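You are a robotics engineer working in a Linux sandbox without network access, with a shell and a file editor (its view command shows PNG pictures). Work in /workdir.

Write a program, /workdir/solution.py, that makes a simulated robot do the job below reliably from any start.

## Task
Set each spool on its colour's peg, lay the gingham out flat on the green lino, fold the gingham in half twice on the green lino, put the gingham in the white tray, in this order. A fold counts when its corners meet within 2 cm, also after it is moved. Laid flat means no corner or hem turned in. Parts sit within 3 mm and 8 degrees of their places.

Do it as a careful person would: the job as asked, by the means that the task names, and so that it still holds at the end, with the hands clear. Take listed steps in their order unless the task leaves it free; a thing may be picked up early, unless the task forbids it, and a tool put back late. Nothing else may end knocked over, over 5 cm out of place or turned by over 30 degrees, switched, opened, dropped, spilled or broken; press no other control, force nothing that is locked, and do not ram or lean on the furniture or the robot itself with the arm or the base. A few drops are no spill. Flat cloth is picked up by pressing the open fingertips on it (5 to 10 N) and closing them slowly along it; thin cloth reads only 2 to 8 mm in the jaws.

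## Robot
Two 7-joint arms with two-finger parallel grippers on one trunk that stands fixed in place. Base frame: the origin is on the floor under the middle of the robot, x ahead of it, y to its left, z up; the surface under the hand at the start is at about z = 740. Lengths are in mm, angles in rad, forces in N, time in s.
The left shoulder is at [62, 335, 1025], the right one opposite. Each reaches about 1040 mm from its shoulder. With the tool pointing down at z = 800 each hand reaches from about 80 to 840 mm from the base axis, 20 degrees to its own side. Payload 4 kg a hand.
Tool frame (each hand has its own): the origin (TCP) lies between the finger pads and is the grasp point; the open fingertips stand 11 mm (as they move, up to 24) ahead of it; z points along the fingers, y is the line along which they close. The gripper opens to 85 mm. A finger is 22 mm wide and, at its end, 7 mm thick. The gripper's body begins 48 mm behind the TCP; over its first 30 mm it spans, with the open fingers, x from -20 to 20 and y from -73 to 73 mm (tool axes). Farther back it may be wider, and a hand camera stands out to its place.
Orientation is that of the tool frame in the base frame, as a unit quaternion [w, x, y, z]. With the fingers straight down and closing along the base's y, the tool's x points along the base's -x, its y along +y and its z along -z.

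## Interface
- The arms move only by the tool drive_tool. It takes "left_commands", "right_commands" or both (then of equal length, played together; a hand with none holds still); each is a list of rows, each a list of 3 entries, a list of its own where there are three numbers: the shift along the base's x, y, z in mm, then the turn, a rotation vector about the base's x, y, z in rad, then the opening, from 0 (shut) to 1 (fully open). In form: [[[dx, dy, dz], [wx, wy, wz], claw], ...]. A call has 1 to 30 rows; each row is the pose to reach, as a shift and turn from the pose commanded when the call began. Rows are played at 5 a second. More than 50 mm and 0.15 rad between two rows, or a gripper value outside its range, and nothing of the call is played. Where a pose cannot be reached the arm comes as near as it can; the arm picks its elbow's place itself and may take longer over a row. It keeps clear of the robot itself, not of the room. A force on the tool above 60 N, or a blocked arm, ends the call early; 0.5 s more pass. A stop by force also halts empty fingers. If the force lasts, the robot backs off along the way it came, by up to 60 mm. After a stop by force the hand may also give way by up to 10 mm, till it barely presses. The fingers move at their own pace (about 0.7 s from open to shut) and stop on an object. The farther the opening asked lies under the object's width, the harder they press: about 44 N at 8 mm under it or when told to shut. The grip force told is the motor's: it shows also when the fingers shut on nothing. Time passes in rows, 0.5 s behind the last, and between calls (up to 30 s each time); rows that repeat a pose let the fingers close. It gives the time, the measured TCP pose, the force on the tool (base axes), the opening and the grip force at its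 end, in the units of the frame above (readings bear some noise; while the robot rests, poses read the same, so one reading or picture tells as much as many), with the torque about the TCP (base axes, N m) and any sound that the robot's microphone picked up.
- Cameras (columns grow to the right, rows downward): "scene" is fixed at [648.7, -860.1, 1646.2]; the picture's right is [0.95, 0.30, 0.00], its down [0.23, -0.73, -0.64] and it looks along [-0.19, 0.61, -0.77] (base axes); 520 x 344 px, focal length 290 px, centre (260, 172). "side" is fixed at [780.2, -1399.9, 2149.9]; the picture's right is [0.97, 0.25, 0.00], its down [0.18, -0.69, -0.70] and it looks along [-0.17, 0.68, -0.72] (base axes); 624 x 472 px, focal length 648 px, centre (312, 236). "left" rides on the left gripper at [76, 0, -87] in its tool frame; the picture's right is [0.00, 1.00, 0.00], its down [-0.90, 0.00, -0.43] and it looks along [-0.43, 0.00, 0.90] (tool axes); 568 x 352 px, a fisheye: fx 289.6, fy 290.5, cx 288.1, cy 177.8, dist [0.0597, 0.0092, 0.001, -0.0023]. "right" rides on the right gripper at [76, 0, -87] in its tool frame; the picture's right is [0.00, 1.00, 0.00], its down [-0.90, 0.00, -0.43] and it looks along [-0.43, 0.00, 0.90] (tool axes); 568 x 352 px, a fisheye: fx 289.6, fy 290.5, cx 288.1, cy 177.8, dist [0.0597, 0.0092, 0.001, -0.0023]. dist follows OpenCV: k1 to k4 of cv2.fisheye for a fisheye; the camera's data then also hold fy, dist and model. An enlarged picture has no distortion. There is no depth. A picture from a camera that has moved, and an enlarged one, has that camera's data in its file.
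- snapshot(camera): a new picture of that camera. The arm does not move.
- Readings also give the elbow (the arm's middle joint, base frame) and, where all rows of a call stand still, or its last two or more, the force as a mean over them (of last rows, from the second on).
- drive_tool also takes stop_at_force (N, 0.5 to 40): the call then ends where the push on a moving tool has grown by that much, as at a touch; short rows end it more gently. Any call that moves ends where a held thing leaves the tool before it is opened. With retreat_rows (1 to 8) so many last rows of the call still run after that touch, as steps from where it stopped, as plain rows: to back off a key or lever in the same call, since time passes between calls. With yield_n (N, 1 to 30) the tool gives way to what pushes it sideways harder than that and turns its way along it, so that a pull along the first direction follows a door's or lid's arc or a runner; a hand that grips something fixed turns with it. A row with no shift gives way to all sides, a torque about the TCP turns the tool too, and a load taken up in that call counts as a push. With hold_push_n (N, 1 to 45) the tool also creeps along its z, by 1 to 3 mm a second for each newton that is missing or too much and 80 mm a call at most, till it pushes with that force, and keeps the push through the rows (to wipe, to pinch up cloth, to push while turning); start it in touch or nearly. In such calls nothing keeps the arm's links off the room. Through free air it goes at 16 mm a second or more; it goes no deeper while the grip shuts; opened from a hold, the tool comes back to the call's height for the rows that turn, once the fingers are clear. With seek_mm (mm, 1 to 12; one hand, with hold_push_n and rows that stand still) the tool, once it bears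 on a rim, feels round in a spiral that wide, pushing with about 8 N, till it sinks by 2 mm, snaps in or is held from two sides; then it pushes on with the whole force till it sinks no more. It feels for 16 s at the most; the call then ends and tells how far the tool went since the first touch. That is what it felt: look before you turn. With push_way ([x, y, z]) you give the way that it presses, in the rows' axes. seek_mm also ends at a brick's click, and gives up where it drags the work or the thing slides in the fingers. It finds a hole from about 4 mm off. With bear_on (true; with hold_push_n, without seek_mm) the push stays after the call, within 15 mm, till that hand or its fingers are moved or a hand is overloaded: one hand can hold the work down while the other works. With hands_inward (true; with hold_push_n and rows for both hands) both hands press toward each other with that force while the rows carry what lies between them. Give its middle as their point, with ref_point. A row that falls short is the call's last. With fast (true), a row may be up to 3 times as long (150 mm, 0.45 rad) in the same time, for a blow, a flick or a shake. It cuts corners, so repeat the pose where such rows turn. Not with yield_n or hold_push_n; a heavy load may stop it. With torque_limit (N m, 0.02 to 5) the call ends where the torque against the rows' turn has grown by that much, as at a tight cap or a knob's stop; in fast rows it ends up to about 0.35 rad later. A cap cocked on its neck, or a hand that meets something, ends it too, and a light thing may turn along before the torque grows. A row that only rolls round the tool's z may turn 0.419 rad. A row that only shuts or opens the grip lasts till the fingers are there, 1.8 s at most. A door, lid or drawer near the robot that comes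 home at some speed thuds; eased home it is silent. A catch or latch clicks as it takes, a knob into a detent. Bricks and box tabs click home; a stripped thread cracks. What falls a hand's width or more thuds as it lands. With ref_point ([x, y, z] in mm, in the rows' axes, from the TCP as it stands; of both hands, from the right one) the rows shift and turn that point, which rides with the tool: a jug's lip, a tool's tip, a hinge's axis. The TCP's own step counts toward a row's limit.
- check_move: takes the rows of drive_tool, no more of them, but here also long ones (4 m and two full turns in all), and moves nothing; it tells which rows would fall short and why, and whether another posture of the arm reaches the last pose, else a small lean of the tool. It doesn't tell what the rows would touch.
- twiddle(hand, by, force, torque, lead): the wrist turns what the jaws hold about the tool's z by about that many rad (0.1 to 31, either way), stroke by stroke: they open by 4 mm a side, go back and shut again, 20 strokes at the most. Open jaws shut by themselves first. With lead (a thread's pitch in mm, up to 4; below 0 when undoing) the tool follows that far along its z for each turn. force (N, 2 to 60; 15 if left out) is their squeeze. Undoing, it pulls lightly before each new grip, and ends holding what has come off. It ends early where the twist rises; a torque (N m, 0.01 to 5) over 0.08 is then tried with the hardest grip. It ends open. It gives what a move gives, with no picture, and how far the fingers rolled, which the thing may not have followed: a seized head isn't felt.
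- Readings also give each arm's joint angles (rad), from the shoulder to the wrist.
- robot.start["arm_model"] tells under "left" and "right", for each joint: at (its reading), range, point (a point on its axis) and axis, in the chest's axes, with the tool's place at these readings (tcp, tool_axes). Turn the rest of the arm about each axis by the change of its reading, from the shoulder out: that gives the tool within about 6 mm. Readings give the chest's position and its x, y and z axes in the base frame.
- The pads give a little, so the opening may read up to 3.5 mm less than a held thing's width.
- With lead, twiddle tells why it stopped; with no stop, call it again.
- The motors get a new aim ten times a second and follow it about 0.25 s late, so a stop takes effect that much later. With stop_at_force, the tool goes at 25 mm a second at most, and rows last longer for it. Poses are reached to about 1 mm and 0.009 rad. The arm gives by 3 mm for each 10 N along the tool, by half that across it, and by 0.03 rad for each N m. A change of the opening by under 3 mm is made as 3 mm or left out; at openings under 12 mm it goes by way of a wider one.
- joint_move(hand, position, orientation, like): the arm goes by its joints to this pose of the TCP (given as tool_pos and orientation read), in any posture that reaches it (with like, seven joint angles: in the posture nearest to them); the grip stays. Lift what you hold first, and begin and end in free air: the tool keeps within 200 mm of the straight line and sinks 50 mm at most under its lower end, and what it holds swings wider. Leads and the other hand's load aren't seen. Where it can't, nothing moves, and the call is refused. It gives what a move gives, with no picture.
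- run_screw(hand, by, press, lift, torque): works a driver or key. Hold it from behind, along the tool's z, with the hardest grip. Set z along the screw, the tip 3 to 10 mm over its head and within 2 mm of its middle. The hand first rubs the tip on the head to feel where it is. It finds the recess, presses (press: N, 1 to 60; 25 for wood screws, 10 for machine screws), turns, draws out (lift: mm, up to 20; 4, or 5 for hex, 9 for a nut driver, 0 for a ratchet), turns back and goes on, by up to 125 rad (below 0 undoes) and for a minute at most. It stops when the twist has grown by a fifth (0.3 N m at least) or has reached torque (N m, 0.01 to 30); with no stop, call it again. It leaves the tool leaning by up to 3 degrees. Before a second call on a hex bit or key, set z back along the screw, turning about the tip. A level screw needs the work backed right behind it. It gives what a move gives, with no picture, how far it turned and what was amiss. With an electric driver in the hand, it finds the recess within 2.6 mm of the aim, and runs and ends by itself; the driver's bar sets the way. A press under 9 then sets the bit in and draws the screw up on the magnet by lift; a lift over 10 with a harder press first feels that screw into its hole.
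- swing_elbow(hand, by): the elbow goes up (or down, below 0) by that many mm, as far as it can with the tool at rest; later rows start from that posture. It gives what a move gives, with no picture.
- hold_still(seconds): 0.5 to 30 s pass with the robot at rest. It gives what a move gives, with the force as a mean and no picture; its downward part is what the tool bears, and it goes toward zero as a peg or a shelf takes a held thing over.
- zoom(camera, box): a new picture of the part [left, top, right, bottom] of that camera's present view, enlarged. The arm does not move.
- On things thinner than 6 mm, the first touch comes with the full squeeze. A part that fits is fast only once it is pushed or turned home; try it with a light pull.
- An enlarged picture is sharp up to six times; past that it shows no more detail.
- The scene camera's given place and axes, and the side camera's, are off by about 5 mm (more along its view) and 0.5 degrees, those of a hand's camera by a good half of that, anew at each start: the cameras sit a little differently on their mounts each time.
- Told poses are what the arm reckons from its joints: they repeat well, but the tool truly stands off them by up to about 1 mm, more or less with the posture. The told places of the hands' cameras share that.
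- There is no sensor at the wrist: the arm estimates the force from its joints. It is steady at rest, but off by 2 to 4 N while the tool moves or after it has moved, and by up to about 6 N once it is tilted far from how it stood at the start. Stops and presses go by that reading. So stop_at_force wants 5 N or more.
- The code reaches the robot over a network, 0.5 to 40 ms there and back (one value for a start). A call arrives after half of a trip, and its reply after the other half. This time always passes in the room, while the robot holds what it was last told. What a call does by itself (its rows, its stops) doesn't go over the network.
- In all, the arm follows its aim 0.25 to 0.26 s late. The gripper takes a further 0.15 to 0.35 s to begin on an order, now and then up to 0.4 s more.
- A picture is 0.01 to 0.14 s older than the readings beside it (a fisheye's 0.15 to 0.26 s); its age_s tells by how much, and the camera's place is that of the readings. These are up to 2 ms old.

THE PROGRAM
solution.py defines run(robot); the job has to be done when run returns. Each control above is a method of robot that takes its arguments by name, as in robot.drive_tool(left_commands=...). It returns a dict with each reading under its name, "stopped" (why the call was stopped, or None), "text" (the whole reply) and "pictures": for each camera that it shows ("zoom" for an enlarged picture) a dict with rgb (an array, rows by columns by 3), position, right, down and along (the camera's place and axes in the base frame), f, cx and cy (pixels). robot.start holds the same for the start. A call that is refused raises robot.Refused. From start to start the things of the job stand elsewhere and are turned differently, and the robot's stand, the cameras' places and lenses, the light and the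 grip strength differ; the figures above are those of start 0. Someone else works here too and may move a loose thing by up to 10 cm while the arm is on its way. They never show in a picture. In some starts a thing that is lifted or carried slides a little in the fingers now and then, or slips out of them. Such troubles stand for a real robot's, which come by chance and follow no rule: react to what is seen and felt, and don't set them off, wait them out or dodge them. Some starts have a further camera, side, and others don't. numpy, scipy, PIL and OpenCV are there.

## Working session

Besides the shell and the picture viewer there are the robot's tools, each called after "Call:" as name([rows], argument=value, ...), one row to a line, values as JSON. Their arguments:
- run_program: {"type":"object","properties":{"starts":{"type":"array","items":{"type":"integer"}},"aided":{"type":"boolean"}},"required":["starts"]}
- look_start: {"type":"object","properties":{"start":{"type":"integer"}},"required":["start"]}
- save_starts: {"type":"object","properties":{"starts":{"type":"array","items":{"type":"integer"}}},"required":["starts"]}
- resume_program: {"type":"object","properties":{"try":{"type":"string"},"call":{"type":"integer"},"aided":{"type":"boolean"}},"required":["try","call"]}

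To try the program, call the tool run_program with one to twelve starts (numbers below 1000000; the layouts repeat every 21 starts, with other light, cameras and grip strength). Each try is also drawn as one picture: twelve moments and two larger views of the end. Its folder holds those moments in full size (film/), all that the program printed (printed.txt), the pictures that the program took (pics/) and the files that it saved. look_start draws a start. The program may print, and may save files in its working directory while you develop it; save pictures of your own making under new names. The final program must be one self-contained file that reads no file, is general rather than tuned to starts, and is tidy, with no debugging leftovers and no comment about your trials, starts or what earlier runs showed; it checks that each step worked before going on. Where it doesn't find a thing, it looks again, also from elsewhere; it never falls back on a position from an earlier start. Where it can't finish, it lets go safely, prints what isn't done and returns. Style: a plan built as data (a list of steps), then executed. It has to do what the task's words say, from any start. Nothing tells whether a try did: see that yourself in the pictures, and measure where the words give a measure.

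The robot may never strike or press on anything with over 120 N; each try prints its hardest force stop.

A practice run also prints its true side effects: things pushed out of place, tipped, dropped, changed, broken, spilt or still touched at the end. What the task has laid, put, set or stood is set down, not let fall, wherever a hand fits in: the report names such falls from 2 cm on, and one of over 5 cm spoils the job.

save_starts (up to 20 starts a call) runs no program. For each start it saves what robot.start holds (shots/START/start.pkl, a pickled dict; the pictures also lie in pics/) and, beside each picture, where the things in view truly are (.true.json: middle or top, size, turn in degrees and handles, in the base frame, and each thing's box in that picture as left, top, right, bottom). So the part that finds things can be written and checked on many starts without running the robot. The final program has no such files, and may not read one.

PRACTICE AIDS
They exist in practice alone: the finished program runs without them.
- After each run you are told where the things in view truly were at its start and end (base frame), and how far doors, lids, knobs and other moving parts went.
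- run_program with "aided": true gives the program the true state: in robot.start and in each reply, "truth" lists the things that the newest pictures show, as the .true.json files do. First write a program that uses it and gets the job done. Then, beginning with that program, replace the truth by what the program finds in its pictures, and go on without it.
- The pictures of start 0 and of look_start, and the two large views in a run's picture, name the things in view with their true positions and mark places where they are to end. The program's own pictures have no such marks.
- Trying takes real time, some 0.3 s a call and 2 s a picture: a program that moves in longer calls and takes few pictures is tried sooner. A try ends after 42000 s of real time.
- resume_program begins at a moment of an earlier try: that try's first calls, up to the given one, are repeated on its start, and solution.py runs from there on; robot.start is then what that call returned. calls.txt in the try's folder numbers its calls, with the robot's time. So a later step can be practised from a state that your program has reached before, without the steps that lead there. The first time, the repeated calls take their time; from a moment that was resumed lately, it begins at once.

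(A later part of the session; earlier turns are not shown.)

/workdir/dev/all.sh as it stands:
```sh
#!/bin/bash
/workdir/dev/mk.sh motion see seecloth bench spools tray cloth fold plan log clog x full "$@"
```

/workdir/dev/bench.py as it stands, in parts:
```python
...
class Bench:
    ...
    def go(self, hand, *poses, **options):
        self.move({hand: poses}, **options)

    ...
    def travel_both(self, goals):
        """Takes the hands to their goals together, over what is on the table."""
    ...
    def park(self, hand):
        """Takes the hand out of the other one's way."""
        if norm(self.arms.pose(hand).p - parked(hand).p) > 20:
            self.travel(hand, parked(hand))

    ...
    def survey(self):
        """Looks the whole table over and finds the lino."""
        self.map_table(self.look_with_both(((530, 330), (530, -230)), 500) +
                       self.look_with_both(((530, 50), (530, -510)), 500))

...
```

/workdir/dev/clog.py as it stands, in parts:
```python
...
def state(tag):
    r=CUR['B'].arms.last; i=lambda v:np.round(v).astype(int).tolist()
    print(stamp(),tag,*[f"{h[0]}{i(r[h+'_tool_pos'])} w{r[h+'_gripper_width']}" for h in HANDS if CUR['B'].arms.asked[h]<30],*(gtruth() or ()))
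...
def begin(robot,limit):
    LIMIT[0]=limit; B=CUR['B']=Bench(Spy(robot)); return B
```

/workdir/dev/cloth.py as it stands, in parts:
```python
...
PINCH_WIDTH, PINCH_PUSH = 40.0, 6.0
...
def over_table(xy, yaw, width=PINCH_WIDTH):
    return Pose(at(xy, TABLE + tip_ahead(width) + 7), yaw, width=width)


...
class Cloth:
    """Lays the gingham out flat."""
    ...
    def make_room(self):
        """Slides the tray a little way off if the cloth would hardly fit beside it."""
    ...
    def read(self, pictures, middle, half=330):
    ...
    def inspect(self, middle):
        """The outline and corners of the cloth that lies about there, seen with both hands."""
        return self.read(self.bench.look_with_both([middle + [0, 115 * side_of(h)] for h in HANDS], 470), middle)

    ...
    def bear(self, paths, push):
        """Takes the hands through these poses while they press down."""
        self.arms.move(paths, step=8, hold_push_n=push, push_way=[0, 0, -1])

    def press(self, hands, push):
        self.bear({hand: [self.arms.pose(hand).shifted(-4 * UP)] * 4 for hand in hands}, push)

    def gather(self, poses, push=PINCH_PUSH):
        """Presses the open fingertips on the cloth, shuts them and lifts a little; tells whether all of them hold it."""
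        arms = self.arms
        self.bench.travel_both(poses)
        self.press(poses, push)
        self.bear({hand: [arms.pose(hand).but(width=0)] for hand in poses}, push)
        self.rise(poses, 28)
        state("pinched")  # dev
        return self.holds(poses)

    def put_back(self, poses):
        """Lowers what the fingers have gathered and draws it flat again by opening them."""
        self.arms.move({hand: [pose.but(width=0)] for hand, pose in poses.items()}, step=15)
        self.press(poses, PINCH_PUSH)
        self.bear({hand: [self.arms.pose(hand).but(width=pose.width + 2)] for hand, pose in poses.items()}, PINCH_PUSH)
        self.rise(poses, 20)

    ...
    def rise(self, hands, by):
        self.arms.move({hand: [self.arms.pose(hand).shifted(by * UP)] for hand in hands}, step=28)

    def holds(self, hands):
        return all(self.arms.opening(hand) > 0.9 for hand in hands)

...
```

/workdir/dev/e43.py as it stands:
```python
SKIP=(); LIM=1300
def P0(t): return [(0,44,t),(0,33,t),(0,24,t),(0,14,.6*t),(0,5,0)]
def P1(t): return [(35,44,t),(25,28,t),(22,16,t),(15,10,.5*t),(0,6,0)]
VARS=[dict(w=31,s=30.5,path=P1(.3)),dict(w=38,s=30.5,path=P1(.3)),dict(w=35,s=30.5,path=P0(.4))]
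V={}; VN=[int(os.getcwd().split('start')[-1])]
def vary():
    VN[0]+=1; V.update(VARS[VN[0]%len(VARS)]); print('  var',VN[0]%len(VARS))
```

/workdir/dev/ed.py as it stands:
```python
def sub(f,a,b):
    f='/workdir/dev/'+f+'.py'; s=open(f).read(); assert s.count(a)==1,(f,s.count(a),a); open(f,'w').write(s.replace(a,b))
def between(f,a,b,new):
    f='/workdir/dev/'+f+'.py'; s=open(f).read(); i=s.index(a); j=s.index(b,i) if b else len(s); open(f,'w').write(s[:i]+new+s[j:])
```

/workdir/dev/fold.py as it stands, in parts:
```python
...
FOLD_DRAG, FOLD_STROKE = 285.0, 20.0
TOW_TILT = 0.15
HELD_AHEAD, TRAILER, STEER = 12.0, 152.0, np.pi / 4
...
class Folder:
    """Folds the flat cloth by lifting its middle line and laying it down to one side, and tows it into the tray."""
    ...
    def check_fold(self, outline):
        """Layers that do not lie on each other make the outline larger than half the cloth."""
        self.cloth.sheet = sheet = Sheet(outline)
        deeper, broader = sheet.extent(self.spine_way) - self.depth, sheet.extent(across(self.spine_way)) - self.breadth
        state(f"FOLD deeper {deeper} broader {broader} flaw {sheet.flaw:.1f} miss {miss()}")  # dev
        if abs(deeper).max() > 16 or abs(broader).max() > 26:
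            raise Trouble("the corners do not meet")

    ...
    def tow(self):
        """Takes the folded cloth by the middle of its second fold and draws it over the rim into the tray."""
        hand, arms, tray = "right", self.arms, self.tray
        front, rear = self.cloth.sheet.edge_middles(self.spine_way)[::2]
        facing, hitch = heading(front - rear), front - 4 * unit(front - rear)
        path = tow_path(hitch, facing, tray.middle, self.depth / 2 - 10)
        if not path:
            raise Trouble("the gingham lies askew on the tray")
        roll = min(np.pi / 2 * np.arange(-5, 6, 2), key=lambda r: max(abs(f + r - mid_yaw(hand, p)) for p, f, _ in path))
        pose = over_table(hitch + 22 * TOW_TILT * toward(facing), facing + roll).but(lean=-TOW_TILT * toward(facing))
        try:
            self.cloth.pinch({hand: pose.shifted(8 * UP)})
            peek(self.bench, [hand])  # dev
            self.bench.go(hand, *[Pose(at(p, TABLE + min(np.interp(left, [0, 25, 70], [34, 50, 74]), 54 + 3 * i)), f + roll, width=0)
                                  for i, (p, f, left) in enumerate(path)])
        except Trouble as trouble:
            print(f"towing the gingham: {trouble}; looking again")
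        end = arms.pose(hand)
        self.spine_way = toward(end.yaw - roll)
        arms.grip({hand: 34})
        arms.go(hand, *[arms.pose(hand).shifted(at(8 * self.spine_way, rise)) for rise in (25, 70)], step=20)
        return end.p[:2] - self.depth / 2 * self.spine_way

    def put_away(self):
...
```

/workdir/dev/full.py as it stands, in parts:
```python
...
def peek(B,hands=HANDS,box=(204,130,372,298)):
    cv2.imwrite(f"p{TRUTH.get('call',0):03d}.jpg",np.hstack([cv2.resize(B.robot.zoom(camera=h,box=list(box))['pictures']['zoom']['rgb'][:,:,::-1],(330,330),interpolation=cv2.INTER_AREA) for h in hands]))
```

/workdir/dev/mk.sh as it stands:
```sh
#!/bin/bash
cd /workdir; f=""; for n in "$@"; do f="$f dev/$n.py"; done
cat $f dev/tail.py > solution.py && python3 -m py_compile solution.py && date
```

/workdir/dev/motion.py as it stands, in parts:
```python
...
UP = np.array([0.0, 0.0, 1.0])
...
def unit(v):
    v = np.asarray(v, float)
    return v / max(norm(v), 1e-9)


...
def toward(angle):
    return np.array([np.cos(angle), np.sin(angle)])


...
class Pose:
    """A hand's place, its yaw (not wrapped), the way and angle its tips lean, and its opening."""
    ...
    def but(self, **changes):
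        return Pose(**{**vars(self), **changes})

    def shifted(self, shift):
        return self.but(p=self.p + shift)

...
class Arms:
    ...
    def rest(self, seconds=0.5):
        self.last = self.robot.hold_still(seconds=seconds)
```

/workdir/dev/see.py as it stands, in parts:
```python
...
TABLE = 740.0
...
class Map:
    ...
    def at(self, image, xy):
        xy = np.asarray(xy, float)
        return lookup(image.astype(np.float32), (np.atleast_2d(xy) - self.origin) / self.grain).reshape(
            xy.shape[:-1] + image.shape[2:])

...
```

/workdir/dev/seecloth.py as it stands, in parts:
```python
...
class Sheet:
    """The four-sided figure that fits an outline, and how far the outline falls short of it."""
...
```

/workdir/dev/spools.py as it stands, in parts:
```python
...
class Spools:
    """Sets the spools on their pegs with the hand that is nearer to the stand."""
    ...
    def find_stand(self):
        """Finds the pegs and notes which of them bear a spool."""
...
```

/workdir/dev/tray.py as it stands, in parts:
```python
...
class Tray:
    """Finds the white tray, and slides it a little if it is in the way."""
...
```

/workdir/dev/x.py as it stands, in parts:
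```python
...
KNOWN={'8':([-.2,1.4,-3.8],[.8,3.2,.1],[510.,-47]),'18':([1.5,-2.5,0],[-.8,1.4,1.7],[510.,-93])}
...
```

```bash
cd /workdir && python3 - <<'E'
exec(open('dev/ed.py').read())
between('cloth','    def gather(','    def put_back','''    def gather(self, poses, push=PINCH_PUSH, creep=None):
        """Presses the open fingertips on the cloth, shuts them, moving by creep meanwhile, and lifts a little."""
        arms = self.arms
        self.bench.travel_both(poses)
        self.press(poses, push)
        if creep is not None:
            self.bear({hand: [arms.pose(hand).but(width=pose.width * (1 - t)).shifted(t * creep) for t in np.linspace(0, 1, 7)[1:]]
                       for hand, pose in poses.items()}, push)
        self.bear({hand: [arms.pose(hand).but(width=0)] for hand in poses}, push)
        self.rise(poses, 28)
        state("pinched")  # dev
        return self.holds(poses)

''')
sub('fold','TOW_TILT = 0.15','TOW_WIDTH, TOW_DEPTH, TOW_TILT = 32.0, 4.0, 0.17')
between('fold','        pose = over_table(hitch + 22','        end = arms.pose(hand)','''        way = toward(facing)
        pose = over_table(hitch + 22 * TOW_TILT * way, facing + roll, TOW_WIDTH).but(lean=-TOW_TILT * way).shifted(8 * UP)
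        if self.cloth.gather({hand: pose}, creep=at(-0.42 * TOW_WIDTH * way, 0)):
            peek(self.bench, [hand])  # dev
            arms.go(hand, *[Pose(at(p, TABLE + min(np.interp(left, [0, 25, 70], [34, 50, 74]), 54 + 3 * i)), f + roll, width=0)
                            for i, (p, f, left) in enumerate(path)])
''')
sub('fold','front - 4 * unit(front - rear)','front - TOW_DEPTH * unit(front - rear)')
sub('fold','if abs(deeper).max() > 16 or abs(broader).max() > 26:','if abs(deeper).max() > 14 or abs(broader).max() > 18 or sheet.flaw > 15:')
E
sed -n '/def tow(/,/def put_away/p' dev/fold.py; cat > dev/e45.py <<'E'
def run(robot):
    B=begin(robot,3000); l,r,p=KNOWN[os.getcwd().split('start')[-1]]; B.offsets={'left':np.array(l),'right':np.array(r)}
    B.arms.rest(); B.survey(); S=Spools(B); B.park('right'); S.find_stand()
    T=Tray(B); C=Cloth(B,S,T); F=Folder(C,T); C.make_room()
    C.sheet=Sheet(C.inspect(np.array([515.,50]))[0]); F.spine_way=toward(np.pi); F.depth,F.breadth=189,176.5
    F.put_away()
E
dev/all.sh e45
```

```text
    def tow(self):
        """Takes the folded cloth by the middle of its second fold and draws it over the rim into the tray."""
        hand, arms, tray = "right", self.arms, self.tray
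        front, rear = self.cloth.sheet.edge_middles(self.spine_way)[::2]
        facing, hitch = heading(front - rear), front - TOW_DEPTH * unit(front - rear)
        path = tow_path(hitch, facing, tray.middle, self.depth / 2 - 10)
        if not path:
            raise Trouble("the gingham lies askew on the tray")
        roll = min(np.pi / 2 * np.arange(-5, 6, 2), key=lambda r: max(abs(f + r - mid_yaw(hand, p)) for p, f, _ in path))
        way = toward(facing)
        pose = over_table(hitch + 22 * TOW_TILT * way, facing + roll, TOW_WIDTH).but(lean=-TOW_TILT * way).shifted(8 * UP)
        if self.cloth.gather({hand: pose}, creep=at(-0.42 * TOW_WIDTH * way, 0)):
            peek(self.bench, [hand])  # dev
            arms.go(hand, *[Pose(at(p, TABLE + min(np.interp(left, [0, 25, 70], [34, 50, 74]), 54 + 3 * i)), f + roll, width=0)
                            for i, (p, f, left) in enumerate(path)])
        end = arms.pose(hand)
        self.spine_way = toward(end.yaw - roll)
        arms.grip({hand: 34})
        arms.go(hand, *[arms.pose(hand).shifted(at(8 * self.spine_way, rise)) for rise in (25, 70)], step=20)
        return end.p[:2] - self.depth / 2 * self.spine_way

    def put_away(self):
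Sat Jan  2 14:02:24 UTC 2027
```

Call:
resume_program(try="093_start8", call=225, aided=true)

```text
start 8: the program ran to its end; ended at 553 s after 57 calls; force stops 0; side effects: none; picture: runs/104_start8/film.png
truly, at the start (base frame, mm): red linen spool middle [493.0, 207.0, 769.0], turned -90.0 degrees; green linen spool middle [641.0, 231.0, 769.0], turned -14.0 degrees; blue linen spool middle [373.0, 207.0, 769.0], turned -90.0 degrees; yellow linen spool middle [433.0, 207.0, 769.0], turned -90.0 degrees; black linen spool middle [553.0, 207.0, 769.0], turned -90.0 degrees; gingham middle [778.0, 235.0, 759.0], its own corners [[781.0, 200.0, 742.0], [794.0, 108.0, 756.0], [798.0, 100.0, 763.0], [672.0, 289.0, 741.0]], 27% lying open; green lino top [590.0, -85.0, 740.0], turned -90.0 degrees; fabric tray top [476.0, -430.0, 744.0], turned -73.0 degrees; thread stand middle [493.0, 295.0, 772.0], turned -90.0 degrees; thread board middle [493.0, 255.0, 744.0], turned -90.0 degrees; white tray middle [476.0, -430.0, 755.0], turned -73.0 degrees; yellow painting t-shirt middle [766.0, -410.0, 775.0], its own corners (two of the hem, then the upper outer ends) [[847.0, -415.0, 742.0], [771.0, -433.0, 741.0], [750.0, -312.0, 741.0], [827.0, -483.0, 743.0]], the middle of its top edge [674.0, -357.0, 742.0], 17% lying open
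truly, at the end (base frame, mm): red linen spool middle [493.0, 207.0, 769.0], turned -90.0 degrees; green linen spool middle [672.0, 236.0, 754.0], turned -90.0 degrees; blue linen spool middle [373.0, 207.0, 769.0], turned -90.0 degrees; yellow linen spool middle [433.0, 207.0, 769.0], turned -90.0 degrees; black linen spool middle [553.0, 207.0, 769.0], turned -90.0 degrees; gingham middle [477.0, -430.0, 748.0], its own corners [[531.0, -318.0, 746.0], [537.0, -324.0, 745.0], [533.0, -318.0, 749.0], [526.0, -319.0, 748.0]], 26% lying open; green lino top [590.0, -85.0, 740.0], turned -90.0 degrees; fabric tray top [476.0, -430.0, 744.0], turned -73.0 degrees; white tray middle [476.0, -430.0, 755.0], turned -73.0 degrees; thread stand middle [493.0, 295.0, 772.0], turned -90.0 degrees; thread board middle [493.0, 255.0, 744.0], turned -90.0 degrees; wing nut middle [627.0, -620.0, 751.0], turned -10.0 degrees; black collar middle [595.0, -665.0, 746.0], turned -90.0 degrees; yellow painting t-shirt middle [766.0, -410.0, 775.0], its own corners (two of the hem, then the upper outer ends) [[847.0, -415.0, 742.0], [771.0, -433.0, 741.0], [750.0, -312.0, 741.0], [827.0, -483.0, 743.0]], the middle of its top edge [674.0, -357.0, 742.0], 17% lying open; wing nut middle [692.0, -620.0, 751.0], turned 7.0 degrees
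```

```bash
cd /workdir; cut -c1-170 runs/104_start8/log.txt | tail -8; dev/all.sh e43
```

```text
[25 t497] place [510. -47.] (np.float64(-269.0), np.float64(173.0)) 308.0 780.0
[29 t505] tray [ 478.6 -429.5] -73.48563387018115 {'name': 'white tray', 'centre': [476.0, -430.0, 755.0], 'size': [260.0, 260.0, 30.0], 'yaw': -73.0, 'tilt': 0, 'foot_to
[34 t512] see [([425, 144], 0.83, 254), ([414, -34], 0.78, 182), ([609, -45], 0.64, 5), ([619, 131], 0.41, 166)] 0.26
[41 t525] FOLD deeper [7.4 7.8] broader [9.8 6.2] flaw 5.7 miss [6, 7, 9, 12, 13, 18] [[606, -40, 741], [595, -46, 741], [603, -45, 745], [609, -35, 743]] 0.26
[41 t525] TRAY over 440 [[606, -40, 741], [595, -46, 741], [603, -45, 745], [609, -35, 743]] 0.26
[46 t536] pinched r[434, 55, 791] w4.4 [[605, -40, 741], [595, -46, 741], [603, -45, 745], [609, -35, 743]] 0.25
[57 t553] FOLD deeper [7.7 5.9] broader [6.5 9.3] flaw 4.8 miss [4, 5, 7, 8, 9, 12] [[531, -318, 746], [537, -324, 745], [533, -318, 749], [526, -319, 748]] 0.26
[57 t553] TRAY over -24 [[531, -318, 746], [537, -324, 745], [533, -318, 749], [526, -319, 748]] 0.26
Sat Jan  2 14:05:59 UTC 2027
```

```bash
cd /workdir && sed -i 's/LIM=1300/LIM=1400/' dev/e43.py && dev/all.sh e43
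```

```text
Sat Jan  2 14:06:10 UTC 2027
```

Call:
run_program(starts=[136,137,138,139,140,141,142,143,144,145,146,147], aided=true)

```text
start 136: the program ran to its end; ended at 1402 s after 714 calls; force stops 0; side effects: cover fabric is still touched; picture: runs/105_start136/film.png
truly, at the start (base frame, mm): red linen spool middle [477.0, 268.0, 769.0], turned 51.0 degrees; green linen spool middle [578.0, 189.0, 754.0], turned 9.0 degrees; blue linen spool middle [296.0, 190.0, 754.0], turned 176.0 degrees; yellow linen spool middle [313.0, 276.0, 769.0], turned -134.0 degrees; black linen spool middle [377.0, 278.0, 769.0], turned -43.0 degrees; gingham middle [722.0, 283.0, 765.0], its own corners [[723.0, 250.0, 741.0], [759.0, 156.0, 760.0], [760.0, 192.0, 775.0], [651.0, 353.0, 741.0]], 16% lying open; green lino top [540.0, -35.0, 740.0], turned -90.0 degrees; fabric tray top [446.0, -301.0, 744.0], turned -107.0 degrees; thread stand middle [443.0, 345.0, 772.0], turned -90.0 degrees; thread board middle [443.0, 305.0, 744.0], turned -90.0 degrees; white tray middle [446.0, -301.0, 755.0], turned -107.0 degrees
truly, at the end (base frame, mm): red linen spool middle [322.0, 345.0, 787.0], turned 126.0 degrees; green linen spool middle [382.0, 345.0, 787.0], turned 122.0 degrees; blue linen spool middle [443.0, 345.0, 787.0], turned -67.0 degrees; yellow linen spool middle [503.0, 345.0, 787.0], turned -104.0 degrees; black linen spool middle [562.0, 345.0, 787.0], turned 48.0 degrees; gingham middle [623.0, 87.0, 750.0], its own corners [[644.0, -157.0, 741.0], [459.0, 113.0, 741.0], [683.0, 243.0, 741.0], [540.0, 63.0, 741.0]], 42% lying open; green lino top [540.0, -35.0, 740.0], turned -90.0 degrees; fabric tray top [434.0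, -341.0, 744.0], turned -107.0 degrees; thread board middle [443.0, 305.0, 744.0], turned -90.0 degrees; thread stand middle [443.0, 345.0, 772.0], turned -90.0 degrees; binding leaflet middle [932.0, 200.0, 873.0], turned -90.0 degrees; white tray middle [434.0, -341.0, 755.0], turned -107.0 degrees; yellow painting t-shirt middle [716.0, -360.0, 775.0], its own corners (two of the hem, then the upper outer ends) [[797.0, -365.0, 742.0], [721.0, -383.0, 741.0], [700.0, -262.0, 741.0], [777.0, -433.0, 743.0]], the middle of its top edge [624.0, -307.0, 742.0], 17% lying open; mailer leaflet middle [932.0, -270.0, 873.0], turned -90.0 degrees; wing nut middle [577.0, -570.0, 751.0], turned -10.0 degrees

start 137: the program ran to its end; ended at 1402 s after 716 calls; force stops 0; side effects: cover fabric is still touched; picture: runs/105_start137/film.png
truly, at the start (base frame, mm): red linen spool middle [606.0, 44.0, 754.0], turned -8.0 degrees; green linen spool middle [674.0, 112.0, 754.0], turned 95.0 degrees; blue linen spool middle [458.0, 44.0, 754.0], turned 175.0 degrees; yellow linen spool middle [457.0, 124.0, 769.0], turned 63.0 degrees; black linen spool middle [524.0, 113.0, 769.0], turned 28.0 degrees; gingham middle [795.0, 150.0, 760.0], its own corners [[812.0, 119.0, 744.0], [830.0, 25.0, 754.0], [834.0, 46.0, 776.0], [727.0, 255.0, 741.0]], 24% lying open; green lino top [590.0, -185.0, 740.0], turned -90.0 degrees; fabric tray top [445.0, -460.0, 744.0], turned -92.0 degrees; thread stand middle [493.0, 195.0, 772.0], turned -90.0 degrees; thread board middle [493.0, 155.0, 744.0], turned -90.0 degrees; white tray middle [445.0, -460.0, 755.0], turned -92.0 degrees
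truly, at the end (base frame, mm): red linen spool middle [373.0, 195.0, 787.0], turned 69.0 degrees; green linen spool middle [432.0, 196.0, 787.0], turned -22.0 degrees; blue linen spool middle [494.0, 195.0, 787.0], turned -68.0 degrees; yellow linen spool middle [553.0, 195.0, 787.0], turned 123.0 degrees; black linen spool middle [614.0, 195.0, 787.0], turned 79.0 degrees; gingham middle [546.0, -34.0, 748.0], its own corners [[672.0, -48.0, 750.0], [600.0, -29.0, 741.0], [594.0, -158.0, 745.0], [605.0, -147.0, 748.0]], 29% lying open; green lino top [590.0, -185.0, 740.0], turned -90.0 degrees; fabric tray top [469.0, -501.0, 744.0], turned -93.0 degrees; thread board middle [493.0, 155.0, 744.0], turned -90.0 degrees; thread stand middle [493.0, 195.0, 772.0], turned -90.0 degrees; white tray middle [469.0, -501.0, 755.0], turned -93.0 degrees

start 138: the program ran to its end; ended at 1401 s after 736 calls; force stops 0; side effects: cover fabric is still touched; picture: runs/105_start138/film.png
truly, at the start (base frame, mm): red linen spool middle [289.0, 272.0, 769.0], turned -164.0 degrees; green linen spool middle [583.0, 262.0, 769.0], turned 124.0 degrees; blue linen spool middle [392.0, 263.0, 769.0], turned 9.0 degrees; yellow linen spool middle [326.0, 187.0, 754.0], turned 172.0 degrees; black linen spool middle [503.0, 257.0, 769.0], turned -90.0 degrees; gingham middle [745.0, 300.0, 761.0], its own corners [[762.0, 269.0, 744.0], [780.0, 175.0, 754.0], [784.0, 196.0, 776.0], [677.0, 405.0, 741.0]], 24% lying open; green lino top [540.0, -35.0, 740.0], turned -90.0 degrees; fabric tray top [441.0, -362.0, 744.0], turned -72.0 degrees; thread stand middle [443.0, 345.0, 772.0], turned -90.0 degrees; thread board middle [443.0, 305.0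, 744.0], turned -90.0 degrees
truly, at the end (base frame, mm): red linen spool middle [324.0, 343.0, 787.0], turned 159.0 degrees; green linen spool middle [384.0, 343.0, 787.0], turned 140.0 degrees; blue linen spool middle [444.0, 344.0, 787.0], turned 68.0 degrees; yellow linen spool middle [504.0, 344.0, 787.0], turned -24.0 degrees; black linen spool middle [564.0, 344.0, 787.0], turned -61.0 degrees; gingham middle [326.0, 138.0, 964.0], its own corners [[359.0, 57.0, 742.0], [335.0, 116.0, 866.0], [305.0, 122.0, 1155.0], [318.0, 125.0, 907.0]], 7% lying open; green lino top [540.0, -35.0, 740.0], turned -90.0 degrees; fabric tray top [449.0, -389.0, 744.0], turned -72.0 degrees; thread stand middle [444.0, 344.0, 772.0], turned -90.0 degrees; thread board middle [443.0, 305.0, 744.0], turned -90.0 degrees

start 139: the program ran to its end; ended at 1400 s after 754 calls; force stops 0; side effects: none; picture: runs/105_start139/film.png
truly, at the start (base frame, mm): red linen spool middle [388.0, 92.0, 754.0], turned -171.0 degrees; green linen spool middle [536.0, 180.0, 769.0], turned -179.0 degrees; blue linen spool middle [273.0, 157.0, 769.0], turned -90.0 degrees; yellow linen spool middle [333.0, 157.0, 769.0], turned -90.0 degrees; black linen spool middle [460.0, 84.0, 754.0], turned -11.0 degrees; gingham middle [672.0, 187.0, 760.0], its own corners [[691.0, 161.0, 744.0], [698.0, 59.0, 748.0], [713.0, 90.0, 760.0], [556.0, 320.0, 744.0]], 29% lying open; green lino top [490.0, -135.0, 740.0], turned -90.0 degrees; fabric tray top [412.0, -477.0, 744.0], turned -85.0 degrees; thread stand middle [393.0, 245.0, 772.0], turned -90.0 degrees; thread board middle [393.0, 205.0, 744.0], turned -90.0 degrees
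truly, at the end (base frame, mm): red linen spool middle [273.0, 243.0, 787.0], turned 23.0 degrees; green linen spool middle [331.0, 244.0, 787.0], turned -21.0 degrees; blue linen spool middle [393.0, 244.0, 787.0], turned -29.0 degrees; yellow linen spool middle [452.0, 244.0, 787.0], turned -44.0 degrees; black linen spool middle [511.0, 244.0, 787.0], turned 67.0 degrees; gingham middle [404.0, -472.0, 749.0], its own corners [[465.0, -381.0, 752.0], [464.0, -357.0, 749.0], [484.0, -358.0, 745.0], [463.0, -377.0, 745.0]], 28% lying open; green lino top [490.0, -135.0, 740.0], turned -90.0 degrees; fabric tray top [412.0, -477.0, 744.0], turned -85.0 degrees; thread board middle [393.0, 205.0, 744.0], turned -90.0 degrees; yellow painting t-shirt middle [666.0, -460.0, 775.0], its own corners (two of the hem, then the upper outer ends) [[747.0, -464.0, 742.0], [671.0, -483.0, 741.0], [650.0, -361.0, 741.0], [727.0, -533.0, 743.0]], the middle of its top edge [575.0, -407.0, 742.0], 17% lying open; thread stand middle [392.0, 244.0, 772.0], turned -90.0 degrees; white tray middle [412.0, -477.0, 755.0], turned -85.0 degrees

start 140: the program ran to its end; ended at 1404 s after 745 calls; force stops 0; side effects: cover fabric is still touched; picture: runs/105_start140/film.png
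truly, at the start (base frame, mm): red linen spool middle [457.0, 280.0, 769.0], turned -133.0 degrees; green linen spool middle [543.0, 191.0, 754.0], turned 16.0 degrees; blue linen spool middle [325.0, 193.0, 754.0], turned 174.0 degrees; yellow linen spool middle [333.0, 286.0, 769.0], turned 170.0 degrees; black linen spool middle [429.0, 189.0, 754.0], turned -7.0 degrees; gingham middle [685.0, 274.0, 760.0], its own corners [[697.0, 251.0, 741.0], [717.0, 158.0, 771.0], [721.0, 161.0, 768.0], [580.0, 404.0, 741.0]], 28% lying open; green lino top [490.0, -35.0, 740.0], turned -90.0 degrees; fabric tray top [392.0, -366.0, 744.0], turned -77.0 degrees; thread stand middle [393.0, 345.0, 772.0], turned -90.0 degrees; thread board middle [393.0, 305.0, 744.0], turned -90.0 degrees; white tray middle [392.0, -366.0, 755.0], turned -77.0 degrees
truly, at the end (base frame, mm): red linen spool middle [277.0, 346.0, 787.0], turned -50.0 degrees; green linen spool middle [337.0, 347.0, 787.0], turned 112.0 degrees; blue linen spool middle [397.0, 347.0, 787.0], turned -113.0 degrees; yellow linen spool middle [457.0, 347.0, 787.0], turned -103.0 degrees; black linen spool middle [517.0, 347.0, 787.0], turned -113.0 degrees; gingham middle [551.0, 12.0, 744.0], its own corners [[373.0, 165.0, 741.0], [432.0, -170.0, 750.0], [687.0, -146.0, 741.0], [646.0, 156.0, 741.0]], 80% lying open; green lino top [490.0, -35.0, 740.0], turned -90.0 degrees; fabric tray top [392.0, -366.0, 744.0], turned -77.0 degrees; thread board middle [393.0, 305.0, 744.0], turned -90.0 degrees; thread stand middle [397.0, 347.0, 772.0], turned -90.0 degrees; white tray middle [392.0, -366.0, 755.0], turned -77.0 degrees; yellow painting t-shirt middle [666.0, -360.0, 775.0], its own corners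 (two of the hem, then the upper outer ends) [[747.0, -365.0, 742.0], [671.0, -383.0, 741.0], [650.0, -262.0, 741.0], [727.0, -433.0, 743.0]], the middle of its top edge [574.0, -307.0, 742.0], 17% lying open; wing nut middle [527.0, -570.0, 751.0], turned -10.0 degrees; wing nut middle [592.0, -570.0, 751.0], turned 7.0 degrees; mailer leaflet middle [882.0, -270.0, 873.0], turned -90.0 degrees

start 141: the program ran to its end; ended at 1402 s after 679 calls; force stops 0; side effects: cover fabric is still touched; picture: runs/105_start141/film.png
truly, at the start (base frame, mm): red linen spool middle [442.0, 234.0, 769.0], turned -69.0 degrees; green linen spool middle [572.0, 223.0, 769.0], turned -50.0 degrees; blue linen spool middle [323.0, 207.0, 769.0], turned -90.0 degrees; yellow linen spool middle [383.0, 207.0, 769.0], turned -90.0 degrees; black linen spool middle [503.0, 207.0, 769.0], turned -90.0 degrees; gingham middle [710.0, 228.0, 761.0], its own corners [[735.0, 204.0, 743.0], [756.0, 101.0, 754.0], [756.0, 136.0, 777.0], [617.0, 301.0, 741.0]], 26% lying open; green lino top [540.0, -85.0, 740.0], turned -90.0 degrees; fabric tray top [429.0, -419.0, 744.0], turned -90.0 degrees; thread stand middle [443.0, 295.0, 772.0], turned -90.0 degrees; thread board middle [443.0, 255.0, 744.0], turned -90.0 degrees
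truly, at the end (base frame, mm): red linen spool middle [321.0, 294.0, 787.0], turned 8.0 degrees; green linen spool middle [382.0, 294.0, 787.0], turned -68.0 degrees; blue linen spool middle [441.0, 293.0, 787.0], turned -67.0 degrees; yellow linen spool middle [501.0, 293.0, 787.0], turned -67.0 degrees; black linen spool middle [561.0, 294.0, 787.0], turned -69.0 degrees; gingham middle [537.0, 18.0, 751.0], its own corners [[341.0, -83.0, 754.0], [435.0, -40.0, 773.0], [637.0, 177.0, 741.0], [552.0, -16.0, 741.0]], 37% lying open; green lino top [540.0, -85.0, 740.0], turned -90.0 degrees; fabric tray top [429.0, -419.0, 744.0], turned -90.0 degrees; binding leaflet middle [932.0, 150.0, 873.0], turned -90.0 degrees; thread board middle [443.0, 255.0, 744.0], turned -90.0 degrees; thread stand middle [441.0, 294.0, 772.0], turned -90.0 degrees; white tray middle [429.0, -419.0, 755.0], turned -90.0 degrees

start 142: the program ran to its end; ended at 1401 s after 765 calls; force stops 0; side effects: none; picture: runs/105_start142/film.png
truly, at the start (base frame, mm): red linen spool middle [385.0, 207.0, 765.0], turned -50.0 degrees; green linen spool middle [500.0, 269.0, 769.0], turned 87.0 degrees; blue linen spool middle [264.0, 201.0, 754.0], turned 164.0 degrees; yellow linen spool middle [304.0, 278.0, 769.0], turned 82.0 degrees; black linen spool middle [298.0, 190.0, 754.0], turned 172.0 degrees; gingham middle [663.0, 256.0, 761.0], its own corners [[684.0, 236.0, 743.0], [683.0, 130.0, 752.0], [720.0, 173.0, 741.0], [558.0, 339.0, 741.0]], 25% lying open; green lino top [490.0, -35.0, 740.0], turned -90.0 degrees; fabric tray top [423.0, -409.0, 744.0], turned -91.0 degrees; thread stand middle [393.0, 345.0, 772.0], turned -90.0 degrees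; thread board middle [393.0, 305.0, 744.0], turned -90.0 degrees
truly, at the end (base frame, mm): red linen spool middle [272.0, 341.0, 787.0], turned 41.0 degrees; green linen spool middle [332.0, 342.0, 787.0], turned 104.0 degrees; blue linen spool middle [392.0, 341.0, 787.0], turned 22.0 degrees; yellow linen spool middle [452.0, 342.0, 787.0], turned 173.0 degrees; black linen spool middle [512.0, 342.0, 787.0], turned -67.0 degrees; gingham middle [530.0, -10.0, 742.0], its own corners [[350.0, 169.0, 741.0], [346.0, -187.0, 748.0], [712.0, -190.0, 741.0], [694.0, 146.0, 753.0]], 99% lying open; green lino top [490.0, -35.0, 740.0], turned -90.0 degrees; fabric tray top [423.0, -409.0, 744.0], turned -91.0 degrees; thread board middle [393.0, 305.0, 744.0], turned -90.0 degrees; thread stand middle [392.0, 342.0, 772.0], turned -90.0 degrees; white tray middle [423.0, -409.0, 755.0], turned -91.0 degrees; yellow painting t-shirt middle [666.0, -360.0, 775.0], its own corners (two of the hem, then the upper outer ends) [[747.0, -365.0, 742.0], [671.0, -383.0, 741.0], [650.0, -262.0, 741.0], [727.0, -433.0, 743.0]], the middle of its top edge [574.0, -307.0, 742.0], 17% lying open; wing nut middle [527.0, -570.0, 751.0], turned -10.0 degrees; wing nut middle [592.0, -570.0, 751.0], turned 7.0 degrees

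start 143: the program ran to its end; ended at 1403 s after 745 calls; force stops 0; side effects: cover fabric is still touched; picture: runs/105_start143/film.png
truly, at the start (base frame, mm): red linen spool middle [446.0, 47.0, 754.0], turned 7.0 degrees; green linen spool middle [603.0, 89.0, 769.0], turned -80.0 degrees; blue linen spool middle [342.0, 88.0, 769.0], turned 58.0 degrees; yellow linen spool middle [436.0, 126.0, 769.0], turned 91.0 degrees; black linen spool middle [695.0, 103.0, 755.0], turned 85.0 degrees; gingham middle [795.0, 150.0, 760.0], its own corners [[812.0, 120.0, 744.0], [830.0, 25.0, 754.0], [835.0, 47.0, 775.0], [727.0, 255.0, 741.0]], 24% lying open; green lino top [590.0, -185.0, 740.0], turned -90.0 degrees; fabric tray top [503.0, -483.0, 744.0], turned -89.0 degrees; thread stand middle [493.0, 195.0, 772.0], turned -90.0 degrees; thread board middle [493.0, 155.0, 744.0], turned -90.0 degrees; white tray middle [503.0, -483.0, 755.0], turned -89.0 degrees
truly, at the end (base frame, mm): red linen spool middle [371.0, 194.0, 787.0], turned 66.0 degrees; green linen spool middle [430.0, 194.0, 787.0], turned -50.0 degrees; blue linen spool middle [490.0, 195.0, 787.0], turned 114.0 degrees; yellow linen spool middle [549.0, 194.0, 787.0], turned -179.0 degrees; black linen spool middle [609.0, 195.0, 787.0], turned -112.0 degrees; gingham middle [802.0, -147.0, 920.0], its own corners [[839.0, 16.0, 745.0], [795.0, -319.0, 741.0], [785.0, -320.0, 1059.0], [794.0, 18.0, 1058.0]], 13% lying open; green lino top [590.0, -185.0, 740.0], turned -90.0 degrees; fabric tray top [504.0, -506.0, 744.0], turned -89.0 degrees; binding leaflet middle [982.0, 50.0, 873.0], turned -90.0 degrees; mailer leaflet middle [982.0, -420.0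, 873.0], turned -90.0 degrees; yellow painting t-shirt middle [766.0, -510.0, 775.0], its own corners (two of the hem, then the upper outer ends) [[847.0, -514.0, 742.0], [771.0, -533.0, 741.0], [750.0, -411.0, 741.0], [827.0, -583.0, 743.0]], the middle of its top edge [675.0, -457.0, 742.0], 17% lying open

start 144: the program ran to its end; ended at 566 s after 324 calls; force stops 0; side effects: none; picture: runs/105_start144/film.png
truly, at the start (base frame, mm): red linen spool middle [397.0, 169.0, 769.0], turned 23.0 degrees; green linen spool middle [566.0, 161.0, 761.0], turned -68.0 degrees; blue linen spool middle [245.0, 150.0, 769.0], turned 123.0 degrees; yellow linen spool middle [333.0, 157.0, 769.0], turned -90.0 degrees; black linen spool middle [502.0, 175.0, 769.0], turned 176.0 degrees; gingham middle [695.0, 200.0, 761.0], its own corners [[712.0, 170.0, 744.0], [730.0, 75.0, 754.0], [734.0, 96.0, 776.0], [627.0, 305.0, 741.0]], 24% lying open; green lino top [490.0, -135.0, 740.0], turned -90.0 degrees; fabric tray top [385.0, -453.0, 744.0], turned -99.0 degrees; thread stand middle [393.0, 245.0, 772.0], turned -90.0 degrees; thread board middle [393.0, 205.0, 744.0], turned -90.0 degrees; yellow painting t-shirt middle [666.0, -460.0, 775.0], its own corners (two of the hem, then the upper outer ends) [[747.0, -464.0, 742.0], [671.0, -483.0, 741.0], [650.0, -361.0, 741.0], [727.0, -533.0, 743.0]], the middle of its top edge [575.0, -407.0, 742.0], 17% lying open; binding leaflet middle [882.0, 100.0, 873.0], turned -90.0 degrees; white tray middle [385.0, -453.0, 755.0], turned -99.0 degrees
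truly, at the end (base frame, mm): red linen spool middle [269.0, 242.0, 787.0], turned 98.0 degrees; green linen spool middle [329.0, 242.0, 787.0], turned -68.0 degrees; blue linen spool middle [390.0, 242.0, 787.0], turned 167.0 degrees; yellow linen spool middle [450.0, 242.0, 787.0], turned -67.0 degrees; black linen spool middle [509.0, 241.0, 787.0], turned -123.0 degrees; gingham middle [386.0, -456.0, 748.0], its own corners [[472.0, -368.0, 756.0], [466.0, -367.0, 754.0], [477.0, -370.0, 746.0], [481.0, -380.0, 745.0]], 27% lying open; green lino top [490.0, -135.0, 740.0], turned -90.0 degrees; fabric tray top [385.0, -453.0, 744.0], turned -99.0 degrees; white tray middle [385.0, -453.0, 755.0], turned -99.0 degrees; thread stand middle [390.0, 242.0, 772.0], turned -90.0 degrees; wing nut middle [527.0, -670.0, 751.0], turned -10.0 degrees; yellow painting t-shirt middle [666.0, -460.0, 775.0], its own corners (two of the hem, then the upper outer ends) [[747.0, -464.0, 742.0], [671.0, -483.0, 741.0], [650.0, -361.0, 741.0], [727.0, -533.0, 743.0]], the middle of its top edge [575.0, -407.0, 742.0], 17% lying open; black collar middle [495.0, -715.0, 746.0], turned -90.0 degrees; wing nut middle [592.0, -670.0, 751.0], turned 7.0 degrees; thread board middle [393.0, 205.0, 744.0], turned -90.0 degrees; black collar middle [560.0, -715.0, 746.0], turned -90.0 degrees

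start 145: the program ran to its end; ended at 1401 s after 713 calls; force stops 0; side effects: none; picture: runs/105_start145/film.png
truly, at the start (base frame, mm): red linen spool middle [392.0, 276.0, 769.0], turned -135.0 degrees; green linen spool middle [541.0, 287.0, 769.0], turned 42.0 degrees; blue linen spool middle [246.0, 334.0, 769.0], turned -114.0 degrees; yellow linen spool middle [333.0, 307.0, 769.0], turned -90.0 degrees; black linen spool middle [472.0, 300.0, 769.0], turned 100.0 degrees; gingham middle [674.0, 358.0, 760.0], its own corners [[694.0, 324.0, 741.0], [689.0, 229.0, 757.0], [726.0, 262.0, 765.0], [578.0, 420.0, 741.0]], 23% lying open; green lino top [490.0, 15.0, 740.0], turned -90.0 degrees; fabric tray top [369.0, -353.0, 744.0], turned -94.0 degrees; thread stand middle [393.0, 395.0, 772.0], turned -90.0 degrees; thread board middle [393.0, 355.0, 744.0], turned -90.0 degrees
truly, at the end (base frame, mm): red linen spool middle [273.0, 395.0, 787.0], turned -111.0 degrees; green linen spool middle [333.0, 396.0, 787.0], turned 42.0 degrees; blue linen spool middle [392.0, 396.0, 787.0], turned -173.0 degrees; yellow linen spool middle [453.0, 396.0, 787.0], turned -68.0 degrees; black linen spool middle [512.0, 396.0, 787.0], turned 112.0 degrees; gingham middle [518.0, 32.0, 742.0], its own corners [[339.0, -155.0, 743.0], [658.0, -114.0, 760.0], [695.0, 219.0, 748.0], [342.0, 217.0, 741.0]], 97% lying open; green lino top [490.0, 15.0, 740.0], turned -90.0 degrees; fabric tray top [369.0, -353.0, 744.0], turned -94.0 degrees; thread board middle [393.0, 355.0, 744.0], turned -90.0 degrees; thread stand middle [393.0, 396.0, 772.0], turned -90.0 degrees; white tray middle [369.0, -353.0, 755.0], turned -94.0 degrees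; yellow painting t-shirt middle [666.0, -310.0, 775.0], its own corners (two of the hem, then the upper outer ends) [[747.0, -315.0, 742.0], [671.0, -333.0, 741.0], [650.0, -212.0, 741.0], [727.0, -383.0, 743.0]], the middle of its top edge [574.0, -257.0, 742.0], 17% lying open; wing nut middle [527.0, -520.0, 751.0], turned -10.0 degrees; black collar middle [495.0, -565.0, 746.0], turned -90.0 degrees; wing nut middle [592.0, -520.0, 751.0], turned 7.0 degrees; black collar middle [560.0, -565.0, 746.0], turned -90.0 degrees

start 146: the program ran to its end; ended at 1361 s after 734 calls; force stops 0; side effects: none; picture: runs/105_start146/film.png
truly, at the start (base frame, mm): red linen spool middle [404.0, 137.0, 754.0], turned -7.0 degrees; green linen spool middle [627.0, 175.0, 754.0], turned 87.0 degrees; blue linen spool middle [323.0, 207.0, 769.0], turned -90.0 degrees; yellow linen spool middle [496.0, 157.0, 761.0], turned -144.0 degrees; black linen spool middle [503.0, 207.0, 769.0], turned -90.0 degrees; gingham middle [745.0, 250.0, 761.0], its own corners [[762.0, 220.0, 744.0], [780.0, 125.0, 754.0], [784.0, 146.0, 776.0], [677.0, 355.0, 741.0]], 24% lying open; green lino top [540.0, -85.0, 740.0], turned -90.0 degrees; fabric tray top [462.0, -389.0, 744.0], turned -94.0 degrees; thread stand middle [443.0, 295.0, 772.0], turned -90.0 degrees; thread board middle [443.0, 255.0, 744.0], turned -90.0 degrees; white tray middle [462.0, -389.0, 755.0], turned -94.0 degrees
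truly, at the end (base frame, mm): red linen spool middle [324.0, 295.0, 787.0], turned -148.0 degrees; green linen spool middle [384.0, 294.0, 787.0], turned -158.0 degrees; blue linen spool middle [444.0, 294.0, 787.0], turned -69.0 degrees; yellow linen spool middle [504.0, 295.0, 787.0], turned -23.0 degrees; black linen spool middle [563.0, 294.0, 787.0], turned 0.0 degrees; gingham middle [461.0, -411.0, 748.0], its own corners [[540.0, -316.0, 746.0], [546.0, -329.0, 745.0], [543.0, -319.0, 752.0], [540.0, -316.0, 748.0]], 26% lying open; green lino top [540.0, -85.0, 740.0], turned -90.0 degrees; fabric tray top [460.0, -406.0, 744.0], turned -94.0 degrees; white tray middle [460.0, -406.0, 755.0], turned -94.0 degrees; thread stand middle [444.0, 295.0, 772.0], turned -90.0 degrees; wing nut middle [577.0, -620.0, 751.0], turned -10.0 degrees; thread board middle [443.0, 255.0, 744.0], turned -90.0 degrees; black collar middle [545.0, -665.0, 746.0], turned -90.0 degrees; wing nut middle [642.0, -620.0, 751.0], turned 7.0 degrees; black collar middle [610.0, -665.0, 746.0], turned -90.0 degrees; red journal middle [615.0, -745.0, 801.0], turned -180.0 degrees

start 147: the program ran to its end; ended at 1401 s after 718 calls; force stops 0; side effects: cover fabric is still touched; picture: runs/105_start147/film.png
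truly, at the start (base frame, mm): red linen spool middle [565.0, 176.0, 769.0], turned 163.0 degrees; green linen spool middle [574.0, 238.0, 769.0], turned -177.0 degrees; blue linen spool middle [334.0, 231.0, 769.0], turned -153.0 degrees; yellow linen spool middle [383.0, 207.0, 769.0], turned -90.0 degrees; black linen spool middle [503.0, 207.0, 769.0], turned -90.0 degrees; gingham middle [723.0, 247.0, 761.0], its own corners [[741.0, 226.0, 743.0], [740.0, 115.0, 752.0], [776.0, 162.0, 754.0], [647.0, 346.0, 741.0]], 26% lying open; green lino top [540.0, -85.0, 740.0], turned -90.0 degrees; fabric tray top [432.0, -390.0, 744.0], turned -80.0 degrees; thread stand middle [443.0, 295.0, 772.0], turned -90.0 degrees; thread board middle [443.0, 255.0, 744.0], turned -90.0 degrees
truly, at the end (base frame, mm): red linen spool middle [322.0, 294.0, 787.0], turned -120.0 degrees; green linen spool middle [381.0, 294.0, 787.0], turned -87.0 degrees; blue linen spool middle [442.0, 294.0, 787.0], turned -93.0 degrees; yellow linen spool middle [503.0, 293.0, 787.0], turned -61.0 degrees; black linen spool middle [562.0, 293.0, 787.0], turned -60.0 degrees; gingham middle [494.0, -103.0, 754.0], its own corners [[686.0, -195.0, 746.0], [516.0, -84.0, 744.0], [360.0, 30.0, 745.0], [515.0, -93.0, 741.0]], 32% lying open; green lino top [540.0, -85.0, 740.0], turned -90.0 degrees; fabric tray top [437.0, -418.0, 744.0], turned -80.0 degrees; yellow painting t-shirt middle [716.0, -410.0, 775.0], its own corners (two of the hem, then the upper outer ends) [[797.0, -414.0, 742.0], [721.0, -433.0, 741.0], [700.0, -311.0, 741.0], [777.0, -483.0, 743.0]], the middle of its top edge [624.0, -357.0, 742.0], 17% lying open; mailer leaflet middle [932.0, -320.0, 873.0],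 turned -90.0 degrees; white tray middle [437.0, -418.0, 755.0], turned -80.0 degrees; thread board middle [443.0, 255.0, 744.0], turned -90.0 degrees; thread stand middle [442.0, 294.0, 772.0], turned -90.0 degrees; wing nut middle [707.0, -620.0, 751.0], turned -2.0 degrees; wing nut middle [642.0, -620.0, 751.0], turned 7.0 degrees; wing nut middle [577.0, -620.0, 751.0], turned -10.0 degrees
```

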